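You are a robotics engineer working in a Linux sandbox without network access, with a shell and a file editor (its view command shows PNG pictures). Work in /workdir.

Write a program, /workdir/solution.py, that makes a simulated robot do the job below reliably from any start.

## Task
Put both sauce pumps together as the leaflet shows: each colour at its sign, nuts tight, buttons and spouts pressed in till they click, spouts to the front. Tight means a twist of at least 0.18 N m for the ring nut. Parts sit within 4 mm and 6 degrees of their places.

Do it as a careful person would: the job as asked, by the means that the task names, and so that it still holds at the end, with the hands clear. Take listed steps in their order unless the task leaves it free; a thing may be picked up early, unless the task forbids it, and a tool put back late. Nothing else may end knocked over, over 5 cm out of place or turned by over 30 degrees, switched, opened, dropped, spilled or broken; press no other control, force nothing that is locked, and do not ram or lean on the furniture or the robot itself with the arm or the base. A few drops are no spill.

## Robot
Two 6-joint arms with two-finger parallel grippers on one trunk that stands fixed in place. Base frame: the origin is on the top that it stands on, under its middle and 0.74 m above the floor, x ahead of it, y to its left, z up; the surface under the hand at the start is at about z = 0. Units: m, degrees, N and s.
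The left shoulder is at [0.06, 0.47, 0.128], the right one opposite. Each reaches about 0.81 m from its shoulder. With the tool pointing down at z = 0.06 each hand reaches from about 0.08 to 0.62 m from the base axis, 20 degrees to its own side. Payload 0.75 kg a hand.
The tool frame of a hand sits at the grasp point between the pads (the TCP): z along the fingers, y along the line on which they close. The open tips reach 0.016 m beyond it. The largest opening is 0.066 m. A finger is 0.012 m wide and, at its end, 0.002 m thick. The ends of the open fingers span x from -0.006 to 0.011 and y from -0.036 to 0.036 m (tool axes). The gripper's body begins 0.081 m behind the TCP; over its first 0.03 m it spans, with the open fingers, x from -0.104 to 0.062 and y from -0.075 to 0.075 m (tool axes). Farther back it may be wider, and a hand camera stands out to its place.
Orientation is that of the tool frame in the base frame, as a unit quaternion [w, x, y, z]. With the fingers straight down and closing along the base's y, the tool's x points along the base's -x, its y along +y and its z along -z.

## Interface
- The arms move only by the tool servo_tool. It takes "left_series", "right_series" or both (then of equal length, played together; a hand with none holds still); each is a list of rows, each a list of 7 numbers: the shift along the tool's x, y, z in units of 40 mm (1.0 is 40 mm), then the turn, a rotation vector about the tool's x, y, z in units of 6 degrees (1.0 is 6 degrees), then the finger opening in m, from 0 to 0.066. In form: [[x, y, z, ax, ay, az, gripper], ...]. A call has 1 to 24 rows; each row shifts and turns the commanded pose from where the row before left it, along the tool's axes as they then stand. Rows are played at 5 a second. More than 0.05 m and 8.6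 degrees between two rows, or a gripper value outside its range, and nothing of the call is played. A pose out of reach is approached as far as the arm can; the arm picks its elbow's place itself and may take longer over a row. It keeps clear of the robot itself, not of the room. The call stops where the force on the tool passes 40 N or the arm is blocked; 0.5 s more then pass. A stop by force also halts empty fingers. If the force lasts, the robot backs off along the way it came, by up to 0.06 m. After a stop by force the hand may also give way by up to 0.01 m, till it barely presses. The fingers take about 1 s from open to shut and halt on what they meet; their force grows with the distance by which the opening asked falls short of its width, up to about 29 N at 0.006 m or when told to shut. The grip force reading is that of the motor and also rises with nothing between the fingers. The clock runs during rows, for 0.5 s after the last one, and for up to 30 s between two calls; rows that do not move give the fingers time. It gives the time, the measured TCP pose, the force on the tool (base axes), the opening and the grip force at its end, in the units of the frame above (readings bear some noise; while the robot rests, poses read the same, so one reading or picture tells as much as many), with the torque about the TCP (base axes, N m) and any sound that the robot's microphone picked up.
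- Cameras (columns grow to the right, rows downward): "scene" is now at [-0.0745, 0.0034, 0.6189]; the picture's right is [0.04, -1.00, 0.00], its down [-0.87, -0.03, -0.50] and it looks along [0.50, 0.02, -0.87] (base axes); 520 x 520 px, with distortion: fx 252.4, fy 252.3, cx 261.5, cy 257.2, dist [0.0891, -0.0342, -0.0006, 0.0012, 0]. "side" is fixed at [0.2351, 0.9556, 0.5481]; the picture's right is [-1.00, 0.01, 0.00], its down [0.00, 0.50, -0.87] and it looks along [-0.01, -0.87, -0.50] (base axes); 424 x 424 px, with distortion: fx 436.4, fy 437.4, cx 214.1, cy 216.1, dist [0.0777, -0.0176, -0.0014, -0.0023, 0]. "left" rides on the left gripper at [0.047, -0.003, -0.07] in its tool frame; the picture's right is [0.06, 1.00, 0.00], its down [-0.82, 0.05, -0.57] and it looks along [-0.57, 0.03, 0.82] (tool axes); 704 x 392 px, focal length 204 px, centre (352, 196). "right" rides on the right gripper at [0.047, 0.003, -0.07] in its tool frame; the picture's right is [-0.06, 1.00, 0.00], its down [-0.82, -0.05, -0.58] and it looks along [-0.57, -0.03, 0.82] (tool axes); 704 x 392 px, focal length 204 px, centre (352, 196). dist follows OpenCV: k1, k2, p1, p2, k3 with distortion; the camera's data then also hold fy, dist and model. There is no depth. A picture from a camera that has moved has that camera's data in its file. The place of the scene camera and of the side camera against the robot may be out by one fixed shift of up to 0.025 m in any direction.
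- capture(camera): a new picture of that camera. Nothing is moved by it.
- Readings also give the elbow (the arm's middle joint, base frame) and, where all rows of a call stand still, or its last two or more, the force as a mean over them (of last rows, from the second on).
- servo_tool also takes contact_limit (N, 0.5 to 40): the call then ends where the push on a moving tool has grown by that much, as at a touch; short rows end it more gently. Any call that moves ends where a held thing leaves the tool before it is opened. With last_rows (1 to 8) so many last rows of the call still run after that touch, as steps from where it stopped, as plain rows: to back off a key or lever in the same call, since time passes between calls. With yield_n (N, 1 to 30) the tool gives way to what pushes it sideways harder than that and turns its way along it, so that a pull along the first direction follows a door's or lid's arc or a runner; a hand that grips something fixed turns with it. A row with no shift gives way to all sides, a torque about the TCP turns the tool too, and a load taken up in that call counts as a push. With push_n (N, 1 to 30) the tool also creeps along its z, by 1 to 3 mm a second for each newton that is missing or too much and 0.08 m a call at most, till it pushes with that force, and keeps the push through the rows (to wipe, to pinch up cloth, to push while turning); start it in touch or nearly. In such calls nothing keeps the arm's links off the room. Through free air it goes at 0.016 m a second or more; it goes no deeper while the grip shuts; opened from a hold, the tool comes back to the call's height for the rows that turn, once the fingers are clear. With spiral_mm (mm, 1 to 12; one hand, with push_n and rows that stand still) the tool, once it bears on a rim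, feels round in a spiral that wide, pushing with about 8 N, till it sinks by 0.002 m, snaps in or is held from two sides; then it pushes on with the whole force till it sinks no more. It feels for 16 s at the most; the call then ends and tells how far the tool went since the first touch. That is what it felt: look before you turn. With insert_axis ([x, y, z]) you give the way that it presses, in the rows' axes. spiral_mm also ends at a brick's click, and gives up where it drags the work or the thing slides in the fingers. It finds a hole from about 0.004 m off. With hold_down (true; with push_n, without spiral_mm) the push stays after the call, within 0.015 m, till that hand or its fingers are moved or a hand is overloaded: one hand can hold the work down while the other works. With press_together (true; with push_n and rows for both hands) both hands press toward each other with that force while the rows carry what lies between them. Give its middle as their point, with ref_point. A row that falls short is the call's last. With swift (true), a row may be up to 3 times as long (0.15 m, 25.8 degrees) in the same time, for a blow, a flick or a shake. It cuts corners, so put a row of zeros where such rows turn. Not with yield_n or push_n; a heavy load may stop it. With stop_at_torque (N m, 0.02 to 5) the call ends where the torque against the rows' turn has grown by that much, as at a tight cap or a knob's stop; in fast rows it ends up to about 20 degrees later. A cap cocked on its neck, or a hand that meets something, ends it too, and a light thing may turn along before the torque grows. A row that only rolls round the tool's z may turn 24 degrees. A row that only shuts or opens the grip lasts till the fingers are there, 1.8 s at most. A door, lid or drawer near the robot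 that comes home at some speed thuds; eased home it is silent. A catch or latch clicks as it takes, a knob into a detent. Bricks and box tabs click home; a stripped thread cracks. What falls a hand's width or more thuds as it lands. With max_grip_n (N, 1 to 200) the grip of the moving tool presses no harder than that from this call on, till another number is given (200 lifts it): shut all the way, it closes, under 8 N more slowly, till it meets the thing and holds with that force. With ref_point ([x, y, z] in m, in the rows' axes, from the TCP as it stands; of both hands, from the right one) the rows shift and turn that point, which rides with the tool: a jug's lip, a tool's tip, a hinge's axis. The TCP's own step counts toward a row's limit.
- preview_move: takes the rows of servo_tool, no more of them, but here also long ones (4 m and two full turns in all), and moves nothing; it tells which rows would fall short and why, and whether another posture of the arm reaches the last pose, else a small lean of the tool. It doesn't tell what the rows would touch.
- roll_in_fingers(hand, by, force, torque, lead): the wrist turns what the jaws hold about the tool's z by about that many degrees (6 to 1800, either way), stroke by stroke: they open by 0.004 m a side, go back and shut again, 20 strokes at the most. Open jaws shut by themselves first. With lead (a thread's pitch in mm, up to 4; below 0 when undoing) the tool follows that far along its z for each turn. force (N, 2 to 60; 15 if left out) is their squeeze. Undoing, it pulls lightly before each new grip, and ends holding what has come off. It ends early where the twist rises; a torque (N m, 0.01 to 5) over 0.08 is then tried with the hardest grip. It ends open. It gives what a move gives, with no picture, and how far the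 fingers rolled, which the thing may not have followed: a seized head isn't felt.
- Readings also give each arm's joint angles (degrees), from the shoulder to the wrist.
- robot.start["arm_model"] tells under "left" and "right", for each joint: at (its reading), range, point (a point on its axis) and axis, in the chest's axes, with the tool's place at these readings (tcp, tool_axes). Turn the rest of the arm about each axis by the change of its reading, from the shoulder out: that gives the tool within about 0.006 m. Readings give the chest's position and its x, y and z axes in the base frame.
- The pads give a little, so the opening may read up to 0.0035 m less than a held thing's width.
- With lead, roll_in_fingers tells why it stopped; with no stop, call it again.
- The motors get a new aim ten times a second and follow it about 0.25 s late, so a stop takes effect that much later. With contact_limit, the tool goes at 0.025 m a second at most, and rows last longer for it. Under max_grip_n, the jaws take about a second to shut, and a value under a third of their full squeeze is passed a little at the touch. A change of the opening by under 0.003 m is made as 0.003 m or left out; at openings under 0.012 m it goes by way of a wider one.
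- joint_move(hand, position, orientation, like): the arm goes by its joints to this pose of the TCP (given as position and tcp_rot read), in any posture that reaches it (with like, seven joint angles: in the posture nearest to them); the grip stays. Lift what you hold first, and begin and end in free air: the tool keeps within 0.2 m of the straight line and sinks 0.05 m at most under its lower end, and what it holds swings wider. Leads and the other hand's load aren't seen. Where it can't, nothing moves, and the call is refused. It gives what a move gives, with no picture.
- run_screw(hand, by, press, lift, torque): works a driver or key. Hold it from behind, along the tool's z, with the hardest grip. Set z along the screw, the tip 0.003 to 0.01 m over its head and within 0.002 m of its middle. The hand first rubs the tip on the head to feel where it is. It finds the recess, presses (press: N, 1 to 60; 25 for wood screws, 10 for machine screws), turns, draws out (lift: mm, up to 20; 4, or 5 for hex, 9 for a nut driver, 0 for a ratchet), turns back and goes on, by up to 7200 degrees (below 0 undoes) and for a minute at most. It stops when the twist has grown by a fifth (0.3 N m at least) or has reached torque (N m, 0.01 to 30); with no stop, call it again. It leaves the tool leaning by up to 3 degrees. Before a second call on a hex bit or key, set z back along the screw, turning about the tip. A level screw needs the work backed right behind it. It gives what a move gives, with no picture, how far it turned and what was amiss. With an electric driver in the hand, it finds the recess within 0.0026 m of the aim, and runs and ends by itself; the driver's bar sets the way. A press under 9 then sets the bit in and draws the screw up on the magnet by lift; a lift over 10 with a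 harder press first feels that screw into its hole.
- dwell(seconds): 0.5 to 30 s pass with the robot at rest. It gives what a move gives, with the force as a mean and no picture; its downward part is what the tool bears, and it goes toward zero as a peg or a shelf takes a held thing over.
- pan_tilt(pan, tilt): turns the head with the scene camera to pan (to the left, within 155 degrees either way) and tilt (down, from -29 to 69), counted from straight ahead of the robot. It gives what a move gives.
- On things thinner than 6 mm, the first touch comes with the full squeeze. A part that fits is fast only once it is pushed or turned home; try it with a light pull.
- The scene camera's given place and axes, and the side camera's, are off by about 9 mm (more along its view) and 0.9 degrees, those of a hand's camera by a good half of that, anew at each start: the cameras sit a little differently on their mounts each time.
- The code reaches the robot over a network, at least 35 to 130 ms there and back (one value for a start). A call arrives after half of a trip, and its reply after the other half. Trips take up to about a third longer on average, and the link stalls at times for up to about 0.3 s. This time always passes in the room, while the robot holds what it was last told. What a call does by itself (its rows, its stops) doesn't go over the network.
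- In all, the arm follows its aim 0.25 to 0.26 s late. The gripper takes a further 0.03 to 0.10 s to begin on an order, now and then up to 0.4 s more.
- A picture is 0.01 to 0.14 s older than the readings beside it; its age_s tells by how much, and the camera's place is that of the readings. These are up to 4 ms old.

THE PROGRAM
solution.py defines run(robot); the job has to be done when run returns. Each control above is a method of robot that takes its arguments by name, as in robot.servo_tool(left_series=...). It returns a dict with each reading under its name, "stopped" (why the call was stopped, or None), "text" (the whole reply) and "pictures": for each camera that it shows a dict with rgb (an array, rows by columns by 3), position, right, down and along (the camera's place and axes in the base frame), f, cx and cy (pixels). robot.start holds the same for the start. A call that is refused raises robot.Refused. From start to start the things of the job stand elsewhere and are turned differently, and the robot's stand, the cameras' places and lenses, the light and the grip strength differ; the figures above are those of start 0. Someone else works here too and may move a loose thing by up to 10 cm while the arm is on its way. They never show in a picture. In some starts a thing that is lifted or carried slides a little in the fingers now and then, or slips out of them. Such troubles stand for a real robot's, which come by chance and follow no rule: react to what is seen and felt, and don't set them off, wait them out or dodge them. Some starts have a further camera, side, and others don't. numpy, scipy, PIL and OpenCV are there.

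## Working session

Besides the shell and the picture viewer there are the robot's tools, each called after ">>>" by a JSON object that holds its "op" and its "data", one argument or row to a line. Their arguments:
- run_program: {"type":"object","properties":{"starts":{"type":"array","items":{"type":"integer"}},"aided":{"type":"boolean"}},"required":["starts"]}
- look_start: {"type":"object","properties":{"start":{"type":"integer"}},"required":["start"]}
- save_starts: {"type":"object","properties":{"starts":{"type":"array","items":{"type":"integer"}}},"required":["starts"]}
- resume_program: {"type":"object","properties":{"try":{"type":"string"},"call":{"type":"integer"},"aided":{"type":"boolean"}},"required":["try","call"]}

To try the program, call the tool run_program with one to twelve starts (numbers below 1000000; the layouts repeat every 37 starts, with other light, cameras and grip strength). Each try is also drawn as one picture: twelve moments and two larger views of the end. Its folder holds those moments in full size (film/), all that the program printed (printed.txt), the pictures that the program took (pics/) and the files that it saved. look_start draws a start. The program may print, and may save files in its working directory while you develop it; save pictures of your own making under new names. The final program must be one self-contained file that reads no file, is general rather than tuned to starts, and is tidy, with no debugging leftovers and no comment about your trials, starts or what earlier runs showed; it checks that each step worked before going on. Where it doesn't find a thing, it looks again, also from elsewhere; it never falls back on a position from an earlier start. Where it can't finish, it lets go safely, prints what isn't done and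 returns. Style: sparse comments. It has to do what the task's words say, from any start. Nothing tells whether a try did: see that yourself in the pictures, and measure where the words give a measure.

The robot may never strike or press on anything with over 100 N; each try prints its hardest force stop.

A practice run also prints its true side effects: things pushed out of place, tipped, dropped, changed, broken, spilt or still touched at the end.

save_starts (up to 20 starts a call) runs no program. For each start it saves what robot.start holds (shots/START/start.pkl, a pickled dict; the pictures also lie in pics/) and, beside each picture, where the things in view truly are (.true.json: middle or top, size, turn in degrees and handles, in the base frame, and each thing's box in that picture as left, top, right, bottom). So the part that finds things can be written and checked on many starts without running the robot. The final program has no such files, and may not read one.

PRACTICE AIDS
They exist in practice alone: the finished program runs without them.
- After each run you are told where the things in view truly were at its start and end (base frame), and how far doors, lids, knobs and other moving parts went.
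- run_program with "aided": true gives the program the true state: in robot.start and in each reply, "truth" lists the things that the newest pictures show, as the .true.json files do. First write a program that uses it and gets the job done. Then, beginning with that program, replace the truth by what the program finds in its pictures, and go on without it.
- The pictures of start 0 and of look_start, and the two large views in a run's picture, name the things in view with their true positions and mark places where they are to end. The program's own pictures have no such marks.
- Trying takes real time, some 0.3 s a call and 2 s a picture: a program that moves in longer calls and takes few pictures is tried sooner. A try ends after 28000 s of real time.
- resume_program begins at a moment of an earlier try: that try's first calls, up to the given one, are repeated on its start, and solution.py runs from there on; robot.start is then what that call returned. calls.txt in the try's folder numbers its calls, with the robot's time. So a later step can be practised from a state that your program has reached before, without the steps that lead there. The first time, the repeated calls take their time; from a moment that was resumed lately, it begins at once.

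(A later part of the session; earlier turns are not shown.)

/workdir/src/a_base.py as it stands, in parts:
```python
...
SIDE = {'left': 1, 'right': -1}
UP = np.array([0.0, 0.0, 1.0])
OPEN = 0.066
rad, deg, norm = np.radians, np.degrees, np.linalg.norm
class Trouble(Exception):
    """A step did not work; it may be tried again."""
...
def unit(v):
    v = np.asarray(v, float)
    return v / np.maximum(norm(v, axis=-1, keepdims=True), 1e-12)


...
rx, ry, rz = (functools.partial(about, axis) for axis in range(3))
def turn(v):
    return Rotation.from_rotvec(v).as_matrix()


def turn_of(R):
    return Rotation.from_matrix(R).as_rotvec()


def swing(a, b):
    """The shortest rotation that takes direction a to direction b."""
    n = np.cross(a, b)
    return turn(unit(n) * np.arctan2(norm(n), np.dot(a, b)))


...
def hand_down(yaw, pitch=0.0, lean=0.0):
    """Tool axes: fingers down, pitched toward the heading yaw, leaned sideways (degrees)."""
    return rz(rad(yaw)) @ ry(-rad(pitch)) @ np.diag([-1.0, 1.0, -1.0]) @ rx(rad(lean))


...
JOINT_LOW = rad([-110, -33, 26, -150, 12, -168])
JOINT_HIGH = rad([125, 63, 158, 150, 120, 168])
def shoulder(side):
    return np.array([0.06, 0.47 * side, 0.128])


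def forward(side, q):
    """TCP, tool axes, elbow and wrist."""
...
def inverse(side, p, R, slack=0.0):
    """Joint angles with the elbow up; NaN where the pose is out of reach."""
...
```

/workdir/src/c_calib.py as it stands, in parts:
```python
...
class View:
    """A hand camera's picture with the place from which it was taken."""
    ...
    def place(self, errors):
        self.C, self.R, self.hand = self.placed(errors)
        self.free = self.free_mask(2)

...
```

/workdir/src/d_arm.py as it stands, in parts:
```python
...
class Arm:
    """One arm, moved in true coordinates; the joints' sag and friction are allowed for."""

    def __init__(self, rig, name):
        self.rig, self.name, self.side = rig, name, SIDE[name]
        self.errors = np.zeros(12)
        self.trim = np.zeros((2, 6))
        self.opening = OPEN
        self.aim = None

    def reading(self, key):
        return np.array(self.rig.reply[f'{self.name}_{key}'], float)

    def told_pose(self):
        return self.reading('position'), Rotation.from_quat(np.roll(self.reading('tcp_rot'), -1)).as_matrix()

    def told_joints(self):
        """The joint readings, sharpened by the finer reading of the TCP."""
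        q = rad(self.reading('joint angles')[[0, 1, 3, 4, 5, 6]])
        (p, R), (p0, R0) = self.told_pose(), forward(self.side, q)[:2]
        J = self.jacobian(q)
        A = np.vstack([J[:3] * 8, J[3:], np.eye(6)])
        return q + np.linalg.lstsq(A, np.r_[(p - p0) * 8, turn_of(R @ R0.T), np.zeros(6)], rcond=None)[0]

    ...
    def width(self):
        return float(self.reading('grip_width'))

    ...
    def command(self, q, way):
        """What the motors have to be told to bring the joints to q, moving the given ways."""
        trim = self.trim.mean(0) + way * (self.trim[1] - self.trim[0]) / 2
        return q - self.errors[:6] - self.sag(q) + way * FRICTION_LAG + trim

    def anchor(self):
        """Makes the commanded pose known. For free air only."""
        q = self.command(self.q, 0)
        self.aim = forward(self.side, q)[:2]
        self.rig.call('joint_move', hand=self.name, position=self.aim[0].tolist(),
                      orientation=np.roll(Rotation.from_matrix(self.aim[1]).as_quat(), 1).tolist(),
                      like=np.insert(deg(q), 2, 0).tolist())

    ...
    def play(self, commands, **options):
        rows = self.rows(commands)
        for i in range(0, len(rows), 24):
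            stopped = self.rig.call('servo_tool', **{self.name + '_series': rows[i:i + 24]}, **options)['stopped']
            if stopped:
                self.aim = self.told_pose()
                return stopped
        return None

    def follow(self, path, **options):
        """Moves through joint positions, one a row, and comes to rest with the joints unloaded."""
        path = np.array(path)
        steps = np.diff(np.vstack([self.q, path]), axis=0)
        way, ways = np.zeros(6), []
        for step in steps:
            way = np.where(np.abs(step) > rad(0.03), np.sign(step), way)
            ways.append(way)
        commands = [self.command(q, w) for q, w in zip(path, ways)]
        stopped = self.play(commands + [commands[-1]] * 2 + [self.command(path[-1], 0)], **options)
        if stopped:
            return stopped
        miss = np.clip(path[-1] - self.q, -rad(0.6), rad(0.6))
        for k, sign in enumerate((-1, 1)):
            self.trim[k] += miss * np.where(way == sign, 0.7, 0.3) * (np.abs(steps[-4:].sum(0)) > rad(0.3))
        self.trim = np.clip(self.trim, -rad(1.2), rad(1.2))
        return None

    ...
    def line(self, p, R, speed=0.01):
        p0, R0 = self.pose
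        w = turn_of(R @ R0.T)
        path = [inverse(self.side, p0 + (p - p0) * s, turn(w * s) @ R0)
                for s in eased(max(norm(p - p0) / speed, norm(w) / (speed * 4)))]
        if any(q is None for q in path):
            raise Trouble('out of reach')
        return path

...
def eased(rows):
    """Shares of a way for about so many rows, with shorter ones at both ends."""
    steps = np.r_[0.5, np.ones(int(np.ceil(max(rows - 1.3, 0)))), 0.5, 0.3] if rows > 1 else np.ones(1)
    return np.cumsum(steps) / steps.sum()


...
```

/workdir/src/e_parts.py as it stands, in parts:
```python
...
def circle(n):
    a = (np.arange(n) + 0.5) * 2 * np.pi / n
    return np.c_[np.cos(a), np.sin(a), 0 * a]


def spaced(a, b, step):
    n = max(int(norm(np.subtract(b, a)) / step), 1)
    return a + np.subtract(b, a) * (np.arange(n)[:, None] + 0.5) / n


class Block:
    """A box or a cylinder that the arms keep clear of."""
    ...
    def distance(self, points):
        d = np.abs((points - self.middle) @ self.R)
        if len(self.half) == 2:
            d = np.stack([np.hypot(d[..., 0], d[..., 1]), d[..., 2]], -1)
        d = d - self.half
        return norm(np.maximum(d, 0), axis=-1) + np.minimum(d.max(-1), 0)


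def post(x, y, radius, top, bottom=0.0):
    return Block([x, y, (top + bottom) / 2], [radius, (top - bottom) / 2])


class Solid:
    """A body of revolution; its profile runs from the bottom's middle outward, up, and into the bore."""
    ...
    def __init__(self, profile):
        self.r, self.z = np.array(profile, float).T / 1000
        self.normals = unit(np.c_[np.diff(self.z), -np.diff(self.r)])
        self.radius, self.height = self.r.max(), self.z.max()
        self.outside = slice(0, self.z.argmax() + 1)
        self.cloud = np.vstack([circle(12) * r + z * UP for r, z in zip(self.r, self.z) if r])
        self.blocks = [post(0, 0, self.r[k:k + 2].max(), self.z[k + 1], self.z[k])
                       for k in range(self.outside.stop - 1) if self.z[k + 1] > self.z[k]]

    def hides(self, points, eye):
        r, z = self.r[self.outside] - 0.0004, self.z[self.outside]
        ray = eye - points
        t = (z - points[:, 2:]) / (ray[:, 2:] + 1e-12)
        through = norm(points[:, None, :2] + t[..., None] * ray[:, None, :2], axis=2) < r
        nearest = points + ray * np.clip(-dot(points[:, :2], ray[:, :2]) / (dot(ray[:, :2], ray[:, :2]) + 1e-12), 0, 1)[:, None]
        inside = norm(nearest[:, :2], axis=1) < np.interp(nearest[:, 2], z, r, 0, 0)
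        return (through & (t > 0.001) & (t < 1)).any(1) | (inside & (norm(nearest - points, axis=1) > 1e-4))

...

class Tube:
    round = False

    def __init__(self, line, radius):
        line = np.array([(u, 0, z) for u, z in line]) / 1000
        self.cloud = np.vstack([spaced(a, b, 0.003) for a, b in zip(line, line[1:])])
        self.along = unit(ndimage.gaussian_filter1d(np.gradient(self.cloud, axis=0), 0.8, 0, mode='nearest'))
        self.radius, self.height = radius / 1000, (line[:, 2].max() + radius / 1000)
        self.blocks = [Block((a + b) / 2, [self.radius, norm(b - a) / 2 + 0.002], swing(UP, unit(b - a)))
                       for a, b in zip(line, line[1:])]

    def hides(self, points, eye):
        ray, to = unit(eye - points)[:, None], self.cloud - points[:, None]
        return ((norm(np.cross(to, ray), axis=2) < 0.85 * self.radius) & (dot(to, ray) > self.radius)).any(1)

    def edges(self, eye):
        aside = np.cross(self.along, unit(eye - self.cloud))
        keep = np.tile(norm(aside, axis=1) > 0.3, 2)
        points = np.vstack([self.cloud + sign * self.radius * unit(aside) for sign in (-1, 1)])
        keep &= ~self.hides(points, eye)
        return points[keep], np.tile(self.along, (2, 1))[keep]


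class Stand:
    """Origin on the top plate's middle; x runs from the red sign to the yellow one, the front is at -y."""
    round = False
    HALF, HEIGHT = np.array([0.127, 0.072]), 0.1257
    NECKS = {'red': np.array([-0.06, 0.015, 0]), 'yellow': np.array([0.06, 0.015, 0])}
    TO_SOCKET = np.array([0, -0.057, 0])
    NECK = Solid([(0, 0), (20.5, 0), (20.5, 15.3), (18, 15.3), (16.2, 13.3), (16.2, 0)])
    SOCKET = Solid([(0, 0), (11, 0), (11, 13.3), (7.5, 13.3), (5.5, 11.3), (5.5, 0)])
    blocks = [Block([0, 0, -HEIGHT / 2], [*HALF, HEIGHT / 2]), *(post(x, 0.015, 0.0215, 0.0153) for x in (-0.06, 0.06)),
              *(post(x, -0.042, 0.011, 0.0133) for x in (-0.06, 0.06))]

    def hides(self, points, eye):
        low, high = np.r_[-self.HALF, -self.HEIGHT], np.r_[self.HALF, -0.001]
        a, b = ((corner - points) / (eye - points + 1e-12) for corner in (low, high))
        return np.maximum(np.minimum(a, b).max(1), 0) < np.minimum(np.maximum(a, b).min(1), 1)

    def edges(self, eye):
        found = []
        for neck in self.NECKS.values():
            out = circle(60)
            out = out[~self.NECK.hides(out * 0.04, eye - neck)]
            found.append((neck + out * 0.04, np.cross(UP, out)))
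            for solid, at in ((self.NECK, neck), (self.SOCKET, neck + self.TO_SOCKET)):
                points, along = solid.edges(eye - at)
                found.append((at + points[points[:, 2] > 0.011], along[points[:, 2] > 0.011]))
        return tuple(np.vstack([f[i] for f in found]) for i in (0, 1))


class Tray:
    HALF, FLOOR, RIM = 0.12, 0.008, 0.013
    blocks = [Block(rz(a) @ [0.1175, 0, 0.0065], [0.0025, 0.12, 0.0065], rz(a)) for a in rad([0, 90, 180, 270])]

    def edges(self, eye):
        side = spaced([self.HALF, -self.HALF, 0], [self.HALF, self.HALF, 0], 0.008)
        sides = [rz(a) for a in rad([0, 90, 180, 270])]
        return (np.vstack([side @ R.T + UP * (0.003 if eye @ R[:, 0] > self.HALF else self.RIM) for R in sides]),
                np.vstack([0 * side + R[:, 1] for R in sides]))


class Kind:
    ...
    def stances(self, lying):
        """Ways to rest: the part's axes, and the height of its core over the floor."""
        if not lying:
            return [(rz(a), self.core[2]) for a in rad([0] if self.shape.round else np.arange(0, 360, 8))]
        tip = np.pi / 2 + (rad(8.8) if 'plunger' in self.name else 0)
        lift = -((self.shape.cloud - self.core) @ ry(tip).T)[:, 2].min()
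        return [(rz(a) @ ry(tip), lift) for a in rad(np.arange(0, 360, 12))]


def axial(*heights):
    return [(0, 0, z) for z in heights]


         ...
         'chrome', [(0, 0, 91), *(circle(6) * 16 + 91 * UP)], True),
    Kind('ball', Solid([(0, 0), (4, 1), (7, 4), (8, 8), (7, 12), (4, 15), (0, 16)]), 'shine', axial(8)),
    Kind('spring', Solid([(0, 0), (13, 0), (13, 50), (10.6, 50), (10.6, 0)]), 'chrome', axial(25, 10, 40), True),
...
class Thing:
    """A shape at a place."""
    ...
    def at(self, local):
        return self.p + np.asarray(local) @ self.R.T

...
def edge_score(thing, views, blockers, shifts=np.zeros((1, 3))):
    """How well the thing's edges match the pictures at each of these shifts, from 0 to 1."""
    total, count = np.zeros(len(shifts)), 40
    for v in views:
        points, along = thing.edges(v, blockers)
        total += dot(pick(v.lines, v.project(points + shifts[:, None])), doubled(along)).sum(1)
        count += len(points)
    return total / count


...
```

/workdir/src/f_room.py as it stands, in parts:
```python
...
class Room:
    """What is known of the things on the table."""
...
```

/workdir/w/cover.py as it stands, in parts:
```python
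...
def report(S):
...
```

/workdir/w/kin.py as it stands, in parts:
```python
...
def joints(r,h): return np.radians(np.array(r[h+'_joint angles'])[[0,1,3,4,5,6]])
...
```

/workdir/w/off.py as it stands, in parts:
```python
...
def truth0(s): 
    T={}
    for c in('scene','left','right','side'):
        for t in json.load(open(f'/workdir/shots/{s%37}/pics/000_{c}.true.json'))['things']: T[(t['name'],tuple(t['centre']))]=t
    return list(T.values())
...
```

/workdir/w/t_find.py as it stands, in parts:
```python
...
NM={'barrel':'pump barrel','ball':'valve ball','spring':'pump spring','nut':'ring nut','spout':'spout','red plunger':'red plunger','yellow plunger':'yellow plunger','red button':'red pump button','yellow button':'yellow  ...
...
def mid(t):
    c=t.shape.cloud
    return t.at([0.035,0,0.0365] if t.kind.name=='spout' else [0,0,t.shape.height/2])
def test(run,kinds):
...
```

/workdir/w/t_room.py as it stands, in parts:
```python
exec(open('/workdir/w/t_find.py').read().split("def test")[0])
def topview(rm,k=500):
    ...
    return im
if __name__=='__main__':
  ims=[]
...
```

```bash
cd /workdir
python3 - <<'EOF'
p='/workdir/src/e_parts.py';s=open(p).read()
s=s.replace("Solid([(0, 0), (4, 1), (7, 4), (8, 8), (7, 12), (4, 15), (0, 16)]), 'shine', axial(8)","Solid([(0, -8), (4, -7), (7, -4), (8, 0), (7, 4), (4, 7), (0, 8)]), 'shine', axial(0)")
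s=s.replace("[(rz(a), self.core[2]) for a","[(rz(a), self.core[2] - self.shape.bottom) for a")
s=s.replace("self.radius, self.height = self.r.max(), self.z.max()","self.radius, self.bottom, self.height = self.r.max(), self.z.min(), self.z.max()")
s=s.replace("self.radius, self.height = radius / 1000, (line[:, 2].max() + radius / 1000)","self.radius, self.bottom, self.height = radius / 1000, 0.0, line[:, 2].max() + radius / 1000")
s=s.replace("""        self.cloud = np.vstack([circle(12) * r + z * UP for r, z in zip(self.r, self.z) if r])
""","""        corners = np.c_[self.r, self.z][self.outside]
        rings = np.vstack([corners, *(spaced(a, b, 0.012) for a, b in zip(corners, corners[1:]) if b[1] - a[1] > 0.02)])
        self.cloud = np.vstack([circle(12) * r + z * UP for r, z in rings if r])
""")
s=s.replace("""        self.cloud = np.vstack([spaced(a, b, 0.003) for a, b in zip(line, line[1:])])
        self.along = unit(ndimage.gaussian_filter1d(np.gradient(self.cloud, axis=0), 0.8, 0, mode='nearest'))
""","""        self.spine = np.vstack([spaced(a, b, 0.003) for a, b in zip(line, line[1:])])
        self.along = unit(ndimage.gaussian_filter1d(np.gradient(self.spine, axis=0), 0.8, 0, mode='nearest'))
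        self.cloud = np.vstack([self.spine[::2] + d * radius / 1000 for d in (*circle(4), UP, -UP)] + [np.zeros(3)])
""")
a=s.index("class Tube");b=s.index("class Stand")
t=s[a:b];i=t.index("    def hides");t=t[:i]+t[i:].replace("self.cloud","self.spine");s=s[:a]+t+s[b:]
s=s.replace("""for a in rad([0, 90, 180, 270])]

    def edges""","""for a in rad([0, 90, 180, 270])]
    blocks.append(Block([0, 0, 0], [HALF, HALF, FLOOR - 0.002]))

    def edges""")
open(p,'w').write(s)
p='/workdir/w/t_find.py';s=open(p).read()
s=s.replace("[0,0,t.shape.height/2]","[0,0,(t.shape.height+t.shape.bottom)/2]");open(p,'w').write(s)
EOF
mv src/d_arm.py w/d_arm_old.py
cat > src/g_arm.py <<'EOF'
# ---------------------------------------------------------------- arms

def finger_spheres():
    """x, distance outward from the pad, z and radius, in mm."""
    spheres = [(x, 18, -66, 16) for x in (-13, 3, 19)]
    for z in (15, 11, 7, 2, -4, -11, -19, -28, -39, -51):
        t = (16 - z) / 54
        r, low, high = 1.5 + 8.5 * t, -2.5 - 19 * t, 10 + 16 * t
        spheres += [(x, 1 + 14.5 * t, z, r) for x in np.linspace(low + r, high - r, 3)]
    return np.array(spheres) / 1000


FINGER_SPHERES = finger_spheres()
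BODY_SPHERES = np.array([*((x, y, -88, 19) for x in (-11, 11) for y in np.linspace(-66, 66, 7)), (50, 0, -84, 17),
                         (32, 0, -100, 18), (-88, -12, -122, 30), (-88, 12, -122, 30), (-52, 0, -122, 28),
                         (0, 0, -125, 42), (0, 0, -160, 42), (0, 0, -200, 50)]) / 1000
FRICTION_LAG = rad([0.15, 0.95, 0.55, 0.2, 0.3, 0.2])
REST = rad([15, -25, 90, 0, 110, 0])


def eased(rows):
    """Shares of a way for about so many rows, with shorter ones at both ends."""
    steps = np.r_[0.5, np.ones(int(np.ceil(max(rows - 1.3, 0)))), 0.5, 0.3] if rows > 1 else np.ones(1)
    return np.cumsum(steps) / steps.sum()


def clearances(middles, radii, blocks):
    """The gap between each set of spheres and each block, up to 0.05 m."""
    gaps = np.full((len(middles), len(blocks)), 0.05)
    low, high = middles.min((0, 1)), middles.max((0, 1))
    groups = np.array_split(np.arange(len(radii)), max(len(radii) // 24, 1))
    centres = np.stack([middles[:, g].mean(1) for g in groups], 1)
    reach = np.stack([(norm(middles[:, g] - centres[:, i, None], axis=2) + radii[g]).max(1) for i, g in enumerate(groups)], 1)
    for k, block in enumerate(blocks):
        near = block.distance(centres) - reach < 0.03
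        for i in np.flatnonzero(near.any(0)):
            rows, g = np.flatnonzero(near[:, i]), groups[i]
            gaps[rows, k] = np.minimum(gaps[rows, k], (block.distance(middles[rows[:, None], g]) - radii[g]).min(1))
    return gaps


class Arm:
    """One arm, moved in true coordinates; the joints' sag and friction are allowed for."""

    def __init__(self, rig, name):
        self.rig, self.name, self.side = rig, name, SIDE[name]
        self.errors = np.zeros(15)
        self.opening, self.aim, self.held = OPEN, None, None

    def reading(self, key):
        return np.array(self.rig.reply[f'{self.name}_{key}'], float)

    def told_pose(self):
        return self.reading('position'), Rotation.from_quat(np.roll(self.reading('tcp_rot'), -1)).as_matrix()

    def told_joints(self):
        """The joint readings, sharpened by the finer reading of the TCP."""
        q = rad(self.reading('joint angles')[[0, 1, 3, 4, 5, 6]])
        (p, R), (p0, R0) = self.told_pose(), forward(self.side, q)[:2]
        J = self.jacobian(q, np.zeros(3))
        A = np.vstack([J[:3] * 8, J[3:], np.eye(6)])
        return q + np.linalg.lstsq(A, np.r_[(p - p0) * 8, turn_of(R @ R0.T), np.zeros(6)], rcond=None)[0]

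    def jacobian(self, q, point):
        p, R = forward(self.side, q + 1e-6 * np.eye(7, 6))[:2]
        p = p + R @ point
        return np.c_[p[:6] - p[6], turn_of(R[:6] @ R[6].T)].T / 1e-6

    @property
    def q(self):
        return self.told_joints() + self.errors[:6]

    def pose_at(self, q):
        p, R = forward(self.side, q)[:2]
        return p + self.errors[12:], R

    @property
    def pose(self):
        return self.pose_at(self.q)

    @property
    def width(self):
        return float(self.reading('grip_width'))

    def solve(self, p, R, slack=0.0):
        return inverse(self.side, p - self.errors[12:], R, slack)

    def spheres(self, q, opening, load=None):
        """Middles and radii of spheres that cover the arm, and the points of a load, at many joint positions."""
        p, R, elbow, wrist = forward(self.side, q)
        fingers = FINGER_SPHERES + [0, opening / 2, 0, 0]
        hand = np.vstack([fingers, fingers * [1, -1, 1, 1], BODY_SPHERES])
        if load is not None:
            hand = np.vstack([np.c_[load, np.full(len(load), 0.001)], hand])
        along = np.linspace(0.2, 1, 5)[:, None]
        middles = np.hstack([p[:, None] + hand[:, :3] @ np.swapaxes(R, 1, 2), wrist[:, None] + along * (elbow - wrist)[:, None]])
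        return middles + self.errors[12:], np.r_[hand[:, 3], 0.045, 0.045, 0.045, 0.045, 0.055]

    def blocks(self):
        p, R, elbow, wrist = forward(self.side, self.q)
        return [Block(p + R @ [-0.02, 0, -0.11], [0.09, 0.085, 0.13], R),
                Block((elbow + wrist) / 2, [0.045, 0.19], swing(UP, unit(wrist - elbow)))]

    def command(self, q, way):
        """What the motors have to be told to bring the joints to q, moving the given ways."""
        upper, fore, hand = np.sin([q[1] + 0.196, q[1] + q[2], q[1] + q[2] + q[4]])
        sag = rad([0, 1.05 * upper + 0.76 * fore + 0.3 * hand, 0.42 * fore + 0.3 * hand, 0, 0, 0])
        return q - self.errors[:6] - sag + way * FRICTION_LAG

    def anchor(self):
        """Makes the commanded pose known. For free air only."""
        q = self.command(self.q, 0)
        self.aim = forward(self.side, q)[:2]
        self.rig.call('joint_move', hand=self.name, position=self.aim[0].tolist(),
                      orientation=np.roll(Rotation.from_matrix(self.aim[1]).as_quat(), 1).tolist(),
                      like=np.insert(deg(q), 2, 0).tolist())

    def servo(self, rows, **options):
        return self.rig.call('servo_tool', **{self.name + '_series': rows}, **options)['stopped']

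    def play(self, commands, **options):
        rows = []
        for q in commands:
            (p0, R0), (p1, R1) = self.aim, forward(self.side, q)[:2]
            w = turn_of(R0.T @ R1)
            n = int(max(norm(p1 - p0) / 0.048, norm(w) / rad(8.4))) + 1
            for k in range(n):
                shift = (R0 @ turn(w * k / n)).T @ (p1 - p0) / n
                rows.append([*(shift / 0.04).tolist(), *(deg(w) / n / 6).tolist(), float(self.opening)])
            self.aim = p1, R1
        for i in range(0, len(rows), 24):
            stopped = self.servo(rows[i:i + 24], **options)
            if stopped:
                self.aim = self.told_pose()
                return stopped
        return None

    def follow(self, path, **options):
        """Moves through joint positions, one a row, and comes to rest with the joints unloaded."""
        way, commands = np.zeros(6), []
        for q, step in zip(path, np.diff(np.vstack([self.q, path]), axis=0)):
            way = np.where(np.abs(step) > rad(0.03), np.sign(step), way)
            commands.append(self.command(q, way))
        return self.play(commands + [commands[-1]] * 2 + [self.command(path[-1], 0)], **options)

    def sweep(self, corners, speed=0.04):
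        """A path through these joint positions, easing in and out."""
        corners = np.vstack([self.q, corners])
        fine = np.vstack([corners[0], *(np.linspace(a, b, 9)[1:] for a, b in zip(corners, corners[1:]))])
        p, R = forward(self.side, fine)[:2]
        turned = norm(turn_of(R[1:] @ np.swapaxes(R[:-1], 1, 2)), axis=1)
        rows = np.r_[0, np.cumsum(np.maximum(norm(np.diff(p, axis=0), axis=1), turned / 3.3) + 1e-9)] / speed
        return np.array([np.interp(eased(rows[-1]) * rows[-1], rows, joint) for joint in fine.T]).T

    def line(self, p, R, speed=0.012):
        p0, R0 = self.pose
        w = turn_of(R @ R0.T)
        s = eased(max(norm(p - p0) / speed, norm(w) / (speed * 4)))[:, None]
        path = self.solve(p0 + (p - p0) * s, turn(w * s) @ R0, rad(3))
        if np.isnan(path).any() or np.abs(np.diff(np.vstack([self.q, path]), axis=0)).max() > 0.5:
            raise Trouble('out of reach')
        return path

    def glide(self, p, R, speed=0.012, **options):
        return self.follow(self.line(p, R, speed), **options)

    def hone(self, point, goal, R, within, rise=0.002):
        """Brings a point of the tool onto goal by small steps, mostly of the light joints."""
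        reluctance = np.array([0.2, 1.0, 1.0, 0.05, 0.05, 0.1])
        boost = np.zeros(6)
        for _ in range(6):
            q, (p, now) = self.q, self.pose
            miss = goal - p - now @ point
            if norm(miss[:2]) < within and abs(miss[2]) < rise:
                break
            wanted = np.r_[miss, turn_of(R @ now.T)]
            heavy = abs(miss[2]) > rise or norm(miss) > 0.003
            care = np.r_[1, 1, 1 if heavy else 0.02, [0.03 if heavy else 0.004] * 3]
            A = np.vstack([self.jacobian(q, point) * care[:, None], np.diag(reluctance) * (0.01 if heavy else 0.3)])
            step = np.linalg.lstsq(A, np.r_[wanted * care, np.zeros(6)], rcond=None)[0]
            step[1:3] *= heavy
            self.follow([q + step + boost * (boost * step > 0)])
            boost = np.clip(boost * (boost * step > 0) + 0.6 * (q + step - self.q), -rad(0.3), rad(0.3))
        p, now = self.pose
        return goal - p - now @ point

    def grip(self, opening, **options):
        self.opening = opening
        self.servo([[0.0] * 6 + [float(opening)]] * 2, **options)

    def look(self):
        picture = self.rig.call('capture', camera=self.name)['pictures'][self.name]
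        view = View(picture, self.side, self.told_joints(), self.width)
        view.place(self.errors)
        return view

    def route(self, goal, blocks):
        """Corners of a clear way through joint space."""
        start, dice = self.q, np.random.default_rng(0)
        load = self.held and self.held.at(self.held.shape.cloud)
        ends = clearances(*self.spheres(np.array([start, goal]), self.opening, load), blocks).min(0)
        shares, best = np.linspace(0, 1, 9)[1:, None], None
        for spread in (0, 0.5, 1, 1, 2, 2):
            n = 24 if spread else 1
            corners = start + (goal - start) * np.sort(dice.choice([0, 0.1, 0.5, 0.9, 1], (n, 2, 1)), 1)
            corners += spread * rad(dice.normal([0, -10, -4, 0, 6, 0], [5, 6, 9, 8, 9, 4], (n, 1, 6)) * dice.uniform(0.3, 1.3, (n, 2, 1)))
            corners = np.clip(corners, JOINT_LOW, JOINT_HIGH) if spread else start + (goal - start) * np.array([[[1], [2]]]) / 3
            stops = np.hstack([np.tile(start, (n, 1, 1)), corners, np.tile(goal, (n, 1, 1))])
            steps = np.diff(stops, axis=1)
            path = (stops[:, :-1, None] + steps[:, :, None] * shares).reshape(-1, 6)
            gaps = clearances(*self.spheres(path, self.opening, load), blocks).reshape(n, -1, len(blocks))
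            lack = np.maximum(np.minimum(ends - 0.002, 0.025) - gaps, 0).max((1, 2))
            cost = norm(steps * [1, 1, 1, 0.3, 0.4, 0.2], axis=2).sum(1) + 100 * lack
            k = cost.argmin()
            if best is None or cost[k] < best[0]:
                best = cost[k], lack[k], stops[k, 1:], (gaps[k] - np.minimum(ends - 0.003, 0.004)).min()
            if best[1] < 0.003:
                break
        if best[3] < 0:
            raise Trouble('no clear way')
        return best[2]

    def travel(self, goal, blocks):
        if self.follow(self.sweep(self.route(goal, blocks), 0.03 if self.held else 0.04)):
            raise Trouble('the arm was stopped on its way')


class Rig:
    def __init__(self, robot):
        self.robot, self.reply = robot, robot.start
        self.arms = [Arm(self, name) for name in SIDE]

    def call(self, tool, **arguments):
        reply = getattr(self.robot, tool)(**arguments)
        if 'clock' in reply:
            self.reply = reply
        return reply


# x, y, z of the TCP, then yaw, pitch and lean of the left hand; the right one mirrors them.
SURVEY = [(0.30, 0.20, 0.30, -10, 15, 0), (0.46, 0.17, 0.24, -65, 5, 12), (0.37, 0.12, 0.25, -50, 10, 12),
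          (0.25, 0.07, 0.25, -25, 10, -12), (0.15, 0.15, 0.25, -85, -5, 0), (0.19, 0.24, 0.25, -150, -5, 0),
          (0.12, 0.22, 0.22, -10, 5, 20), (0.25, 0.19, 0.21, -70, 38, 15),
          (0.30, 0.25, 0.26, -115, 0, -10), (0.28, 0.30, 0.21, -50, -15, 0), (0.39, 0.27, 0.23, 15, -5, -18),
          (0.33, 0.33, 0.22, -25, 35, -20), (0.41, 0.42, 0.24, -20, 0, 15), (0.38, 0.53, 0.24, 35, 0, 0),
          (0.32, 0.36, 0.27, 75, -5, 10), (0.19, 0.34, 0.23, 25, 0, -10), (0.27, 0.47, 0.25, 0, -12, 0)]


def survey_joints(side):
    return [inverse(side, np.array([x, side * y, z]), hand_down(side * yaw, pitch, side * lean))
            for x, y, z, yaw, pitch, lean in SURVEY]


EOF
cat > w/t_survey.py <<'EOF'
exec(open('/workdir/w/cover.py').read().split("if __name__")[0])
class R0: start={}
arm=Arm(None,'left')
def check(S):
    Q=[inverse(1,np.array(s[:3]),hand_down(*s[3:])) for s in S];Q=[REST]+Q+[REST];tot=0
    for i in range(1,len(Q)):
        P=np.linspace(Q[i-1],Q[i],12);m,r=arm.spheres(P,OPEN)
        ymax=(m[...,1]+r).max();zmin=(m[...,2]-r).min()
        # leaflet: foot x=0.38, y>0.1, top z .266
        lf=Block(ry(rad(35))@[0.38*np.cos(rad(35))+.1,0.4,0.38*np.sin(rad(35))+.11],[.1,.3,.22],ry(rad(35)))
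        g=clearances(m,r,[lf,post(-0.02,0,0.045,0.7)]).min(0)
        print(i-1,S[i-1] if i<=len(S) else 'rest',deg(Q[i]).round(),'ymax %.3f zmin %.3f xmax %.2f'%(ymax,zmin,(m[...,0]+r).max()),g)
SV=[(0.30, 0.20, 0.30, -10, 15, 0), (0.44, 0.15, 0.25, -65, 5, 12), (0.37, 0.12, 0.25, -50, 10, 12),
          (0.25, 0.07, 0.25, -25, 10, -12), (0.15, 0.16, 0.25, -85, -5, 0), (0.19, 0.24, 0.25, -150, -5, 0),
          (0.12, 0.22, 0.22, -10, 5, 20), (0.25, 0.17, 0.22, -70, 35, 15),
          (0.30, 0.25, 0.26, -115, 0, -10), (0.28, 0.30, 0.21, -50, -15, 0), (0.39, 0.27, 0.23, 15, -5, -18),
          (0.37, 0.33, 0.22, -25, 30, -15), (0.41, 0.41, 0.25, -20, 0, -5), (0.38, 0.41, 0.24, 50, 5, 0),
          (0.32, 0.38, 0.27, 85, -5, 10), (0.20, 0.31, 0.23, 35, 0, -10), (0.29, 0.43, 0.25, 15, -10, 0)]
check(SV);report(SV)
EOF
export OMP_NUM_THREADS=1; python3 w/t_survey.py
```

```text
0 (0.3, 0.2, 0.3, -10, 15, 0) [ 54.  -6.  84. -10.  91.  43.] ymax 0.546 zmin 0.282 xmax 0.41 [0.05 0.05]
1 (0.44, 0.15, 0.25, -65, 5, 12) [ 35.  35.  35.  14. 111. -26.] ymax 0.502 zmin 0.226 xmax 0.54 [0.05 0.05]
2 (0.37, 0.12, 0.25, -50, 10, 12) [43. 16. 66. 13. 90. -7.] ymax 0.430 zmin 0.225 xmax 0.54 [0.05 0.05]
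3 (0.25, 0.07, 0.25, -25, 10, -12) [ 71.  18.  63. -16. 101.  45.] ymax 0.430 zmin 0.224 xmax 0.47 [0.05 0.05]
4 (0.15, 0.16, 0.25, -85, -5, 0) [ 74.  -4.  90.  -1.  98. -11.] ymax 0.486 zmin 0.225 xmax 0.33 [0.05 0.05]
5 (0.19, 0.24, 0.25, -150, -5, 0) [ 64. -18. 104.  -5.  94. -86.] ymax 0.556 zmin 0.233 xmax 0.25 [0.05 0.05]
6 (0.12, 0.22, 0.22, -10, 5, 20) [ 73. -33. 124.   5.  69.  61.] ymax 0.632 zmin 0.192 xmax 0.25 [0.05 0.05]
7 (0.25, 0.17, 0.22, -70, 35, 15) [ 42. -16. 117.  35.  60. -46.] ymax 0.632 zmin 0.188 xmax 0.34 [0.05 0.05]
8 (0.3, 0.25, 0.26, -115, 0, -10) [ 45. -12.  98.  -3.  85. -70.] ymax 0.543 zmin 0.194 xmax 0.37 [0.05 0.05]
9 (0.28, 0.3, 0.21, -50, -15, 0) [ 40.  -6. 101.  -3.  99. -10.] ymax 0.530 zmin 0.194 xmax 0.39 [0.05 0.05]
10 (0.39, 0.27, 0.23, 15, -5, -18) [ 35.  17.  69.  -8. 111.  48.] ymax 0.506 zmin 0.194 xmax 0.53 [0.05 0.05]
11 (0.37, 0.33, 0.22, -25, 30, -15) [ 36. -20. 119. -24.  57.  24.] ymax 0.554 zmin 0.194 xmax 0.53 [0.05 0.05]
12 (0.41, 0.41, 0.25, -20, 0, -5) [13. -1. 87. -5. 93. -8.] ymax 0.554 zmin 0.194 xmax 0.52 [0.05 0.05]
13 (0.38, 0.41, 0.24, 50, 5, 0) [13. -8. 97. -4. 89. 63.] ymax 0.521 zmin 0.223 xmax 0.52 [0.05 0.05]
14 (0.32, 0.38, 0.27, 85, -5, 10) [ 17. -23. 105.   3.  86. 103.] ymax 0.543 zmin 0.223 xmax 0.47 [0.05 0.05]
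15 (0.2, 0.31, 0.23, 35, 0, -10) [ 50. -21. 112.  -1.  99.  85.] ymax 0.565 zmin 0.208 xmax 0.39 [0.05 0.05]
16 (0.29, 0.43, 0.25, 15, -10, 0) [  7. -18. 105.   4. 102.  22.] ymax 0.565 zmin 0.208 xmax 0.43 [0.05 0.05]
17 rest [ 15. -25.  90.   0. 110.   0.] ymax 0.544 zmin 0.233 xmax 0.43 [0.05 0.05]
[(3, 31), (4, 4), (4, 15), (4, 28), (5, 2), (5, 4), (5, 9), (5, 26), (5, 28), (5, 30), (5, 32), (5, 34), (5, 35), (5, 36), (6, 0), (6, 1)]
```

```bash
cd /workdir && python3 - <<'EOF'
p='/workdir/w/t_survey.py';s=open(p).read()
s=s.replace("(0.12, 0.22, 0.22, -10, 5, 20), (0.25, 0.17, 0.22, -70, 35, 15)","(0.13, 0.19, 0.22, -10, 0, 4), (0.25, 0.16, 0.22, -70, 35, 15)").replace("(0.20, 0.31, 0.23, 35, 0, -10)","(0.20, 0.29, 0.23, 35, 0, -10)")
open(p,'w').write(s)
import re
sv=s[s.index("SV=["):s.index("check(SV)")].replace("SV=[","SURVEY = [")
p='/workdir/src/g_arm.py';g=open(p).read();g=g[:g.index("SURVEY = [")]+sv+"\n\n"+g[g.index("def survey_joints"):];open(p,'w').write(g)
EOF
export OMP_NUM_THREADS=1; python3 w/t_survey.py | sed -n '7,9p;16,17p;19p'
cat > src/h_plan.py <<'EOF'
# ---------------------------------------------------------------- planning

PAD = np.array([0.003, 0.0, 0.010])
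# Height on the part at which the pads take it, its width there, and the steepest pitch for fitting it.
GRIPS = {'barrel': (0.087, 0.038, 32), 'ball': (0.0015, 0.016, 65), 'spring': (0.041, 0.026, 32),
         'plunger': (0.052, 0.010, 32), 'nut': (0.018, 0.052, 25), 'button': (0.019, 0.038, 20),
         'spout': (0.050, 0.010, 32)}
PITCHES = np.array([0, 8, 15, 22, 30, 38, 44, 50, 57, 64, -8, -15, -22, -30, -36, -42, -50])


def sort_of(thing):
    return thing.kind.name.split()[-1]


def grip_of(thing):
    height, width, _ = GRIPS[sort_of(thing)]
    return height * UP, width


def open_for(thing):
    return min(grip_of(thing)[1] + 0.018, OPEN)


def strain(q):
    """Grows as the joints near their limits."""
    return np.exp(-np.minimum(q - JOINT_LOW, JOINT_HIGH - q) / rad(5)).sum(-1)


def appraise(arm, p, R, rises, opening, blocks, load=None):
    """The cost of having the hand at each pose and at these heights over it."""
    q = np.array([arm.solve(p + rise * UP, R) for rise in rises])
    fine = np.isfinite(q).all((0, 2)) & (np.abs(np.diff(q, axis=0)) < 0.6).all((0, 2))
    cost = np.where(fine, strain(q).max(0) + 0.1 * (q[0, :, 5] ** 2 + q[0, :, 3] ** 2) / 4, np.inf)
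    for k, stage in enumerate(q):
        left = np.flatnonzero(np.isfinite(cost))
        if len(left):
            gaps = clearances(*arm.spheres(stage[left], opening, load if k == len(q) - 1 else None), blocks)
            cost[left] += np.where(gaps.min(1) > 0, 2 * np.exp(-gaps / 0.004).sum(1), np.inf)
    return cost


def takes(arm, thing, blocks):
    """The best way to take a thing for each pitch against its axis: cost, pitch, hand position and axes."""
    ball = sort_of(thing) == 'ball'
    yaws = np.arange(0, 360, 7.5 if thing.shape.round else 180)
    yaw, pitch = (a.ravel() for a in np.meshgrid(yaws, PITCHES))
    R = (np.eye(3) if ball else thing.R) @ hand_down(yaw, pitch)
    keep = (np.abs(R[:, 2, 1]) < 0.2) & (R[:, 2, 2] < -0.5)
    pitch, R = pitch[keep], R[keep]
    p = (thing.p + grip_of(thing)[0] if ball else thing.at(grip_of(thing)[0])) - R @ PAD
    cost = appraise(arm, p, R, (0, 0.03, 0.065), open_for(thing), blocks) + 2 * (1 + R[:, 2, 2])
    return [(cost[k], pitch[k], p[k], R[k]) for k in
            (np.flatnonzero(pitch == a)[cost[pitch == a].argmin()] for a in np.unique(pitch)) if np.isfinite(cost[k])] \
        if thing.shape.round else [(cost[k], pitch[k], p[k], R[k]) for k in np.flatnonzero(np.isfinite(cost))]


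def in_hand(thing, p, R):
    return Thing(thing.shape, (thing.p - p) @ R, R.T @ thing.R, thing.kind)


class Seat:
    """Where a part is to go: its origin comes in at entry, is let go at release and rests at home."""

    def __init__(self, entry, release, home, facing=None, leeway=0, lean=0):
        self.entry, self.release, self.home = entry, release, home
        self.facing, self.leeway, self.lean = facing, leeway, lean


def puts(arm, held, seat, blocks):
    """The best way to put a held thing on a seat: cost and hand axes."""
    yaws, extra = rad(np.arange(0, 360, 7.5)), 0
    if sort_of(held) == 'ball':
        R = hand_down(*(a.ravel() for a in np.meshgrid(deg(yaws[::2]), PITCHES[:10])))
        extra = 2 * (1 + R[:, 2, 2])
    else:
        if seat.facing is not None:
            off = rad(np.arange(-seat.leeway, seat.leeway + 1, 7.5))
            yaws, extra = seat.facing + off, 1.5 * (np.abs(off) > 0.01) + 0.3 * np.abs(off)
        R = rz(yaws) @ held.R.T
        R = R @ turn(rad(seat.lean) * unit(np.cross(held.R[:, 2], -UP) * [0, 1, 0]))
    over = seat.entry[2] - seat.release[2]
    cost = extra + appraise(arm, seat.release - R @ held.p, R, (0, over, over + 0.03), grip_of(held)[1] + 0.008,
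                            blocks, held.at(held.shape.cloud))
    return cost.min(), R[cost.argmin()]


def best_carry(arm, thing, seat, blocks, steepest, ways=None):
    """Cost, hand position and axes for taking a thing so that it can be put on a seat."""
    best = np.inf, None, None
    for cost, pitch, p, R in sorted(ways or takes(arm, thing, blocks), key=lambda way: way[0]):
        if sort_of(thing) != 'ball':
            cost += (pitch / 30) ** 2 * (1 if pitch > 0 else 2.5) if abs(pitch) <= steepest else np.inf
        if cost < best[0]:
            best = min(best, (cost + puts(arm, in_hand(thing, p, R), seat, blocks)[0], p, R), key=lambda way: way[0])
    return best


EOF
cat > w/t_plan.py <<'EOF'
exec(open('/workdir/w/t_find.py').read().split("def test")[0])
def fake_room(s):
    T=truth0(s);rm=Room.__new__(Room);ts=[t for t in T if t['name']=='sauce stand'][0]
    rm.stand=Thing(Stand(),np.r_[ts['centre'][:2],.1257],rz(rad(ts['yaw'])));rm.floor=0;rm.trays=[];rm.fitted=[];rm.loose=[]
    rm.fixed=[Block([0,0,-1.002],[2,2,1]),Block([0,-2.6,0],[2,2,2]),post(0,0,.06,.04),post(-.02,0,.045,.7),*(post(*shoulder(side)[:2], *size) for side in (1, -1) for size in ((0.115, 0.04), (0.075, 0.16)))]
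    for t in T:
        for k,n in NM.items():
            if n==t['name']:
                K=KINDS[k];R=np.eye(3)
                if k=='spout': R=rz(rad(t['yaw']-90));p=np.array(t['centre'])-R@[.035,0,.0365]
                else:
                    if t['tilt']>45 and k!='ball': R=rz(rad(t['yaw']))@ry(rad(t['tilt']))
                    p=np.array(t['centre'])-R@[0,0,(K.shape.height+K.shape.bottom)/2]
                rm.loose.append(Thing(K.shape,p,R,K))
    rm.holders=[post(*t.p[:2], 0.012, 0.03) for t in rm.loose if t.kind.name == 'spout'];return rm
if __name__=='__main__':
  arms=[Arm(None,n) for n in SIDE]
  for s in map(int,sys.argv[1].split(',')):
    rm=fake_room(s)
    for t in rm.loose:
        t0=time.time();o=[]
        for a in arms:
            W=takes(a,t,rm.blocks(t));o.append(' '.join('%d:%.1f'%(w[1],w[0]) for w in sorted(W,key=lambda w:w[0])[:5]))
        print(s,t.kind.name,t.p,o,'%.1fs'%(time.time()-t0))
EOF
sed -i 's/    return rz(rad(yaw)) @ ry(-rad(pitch))/    return rz(rad(yaw)) @ ry(-rad(pitch))/' src/a_base.py; python3 w/t_plan.py 4
```

```text
6 (0.13, 0.19, 0.22, -10, 0, 4) [ 75. -16. 108.   2.  84.  65.] ymax 0.556 zmin 0.201 xmax 0.25 [0.05 0.05]
7 (0.25, 0.16, 0.22, -70, 35, 15) [ 43. -15. 115.  34.  59. -44.] ymax 0.548 zmin 0.184 xmax 0.34 [0.05 0.05]
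8 (0.3, 0.25, 0.26, -115, 0, -10) [ 45. -12.  98.  -3.  85. -70.] ymax 0.538 zmin 0.194 xmax 0.37 [0.05 0.05]
15 (0.2, 0.29, 0.23, 35, 0, -10) [ 53. -18. 109.  -0.  99.  87.] ymax 0.555 zmin 0.208 xmax 0.39 [0.05 0.05]
16 (0.29, 0.43, 0.25, 15, -10, 0) [  7. -18. 105.   4. 102.  22.] ymax 0.555 zmin 0.208 xmax 0.43 [0.05 0.05]
[(3, 31), (4, 4), (4, 28), (5, 9), (5, 15), (5, 25), (5, 26), (5, 30), (5, 32), (5, 35), (5, 36), (6, 0), (6, 1), (6, 2), (6, 2), (6, 4)]
4 barrel [0.37 0.39 0.01] ['0:0.0 -8:0.0 8:0.0 -15:0.1 15:0.1', ''] 0.2s
4 ball [0.25 0.2  0.02] ['15:0.3 22:0.4 -22:0.4 -30:0.5 30:0.6', ''] 0.1s
4 spring [0.35 0.29 0.01] ['0:0.0 8:0.0 -8:0.0 15:0.1 -15:0.1', ''] 0.3s
4 red plunger [ 0.33 -0.44  0.02] ['', '64:2.1 57:2.3'] 0.0s
4 barrel [ 0.43 -0.22  0.01] ['', '0:0.0 8:0.0 -8:0.0 15:0.1 -15:0.1'] 0.2s
4 ball [ 0.25 -0.51  0.01] ['', '-8:0.8 0:0.8 -15:0.9 -22:1.0 8:1.0'] 0.1s
4 spring [ 0.34 -0.2   0.01] ['', '0:0.0 8:0.0 -8:0.0 15:0.1 -15:0.1'] 0.2s
4 yellow plunger [0.43 0.31 0.01] ['0:0.0 8:0.0 -8:0.0 15:0.1 -15:0.1', ''] 0.2s
4 nut [0.28 0.39 0.01] ['0:0.1 -8:0.1 8:0.2 -15:0.2 -22:0.2', ''] 0.2s
4 red button [0.28 0.31 0.01] ['0:0.0 -8:0.1 8:0.1 -15:0.2 15:0.2', ''] 0.2s
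4 spout [0.41 0.22 0.01] ['0:0.0 -8:0.0 8:0.1 -15:0.1 0:0.2', ''] 0.0s
4 nut [ 0.27 -0.18  0.01] ['', '-8:0.1 8:0.1 0:0.2 15:0.2 -15:0.2'] 0.2s
4 yellow button [ 0.27 -0.25  0.01] ['', '0:0.0 -8:0.0 8:0.0 15:0.1 -15:0.1'] 0.2s
4 spout [ 0.41 -0.33  0.01] ['', '0:0.0 -8:0.0 8:0.0 -15:0.1 15:0.1'] 0.0s
```

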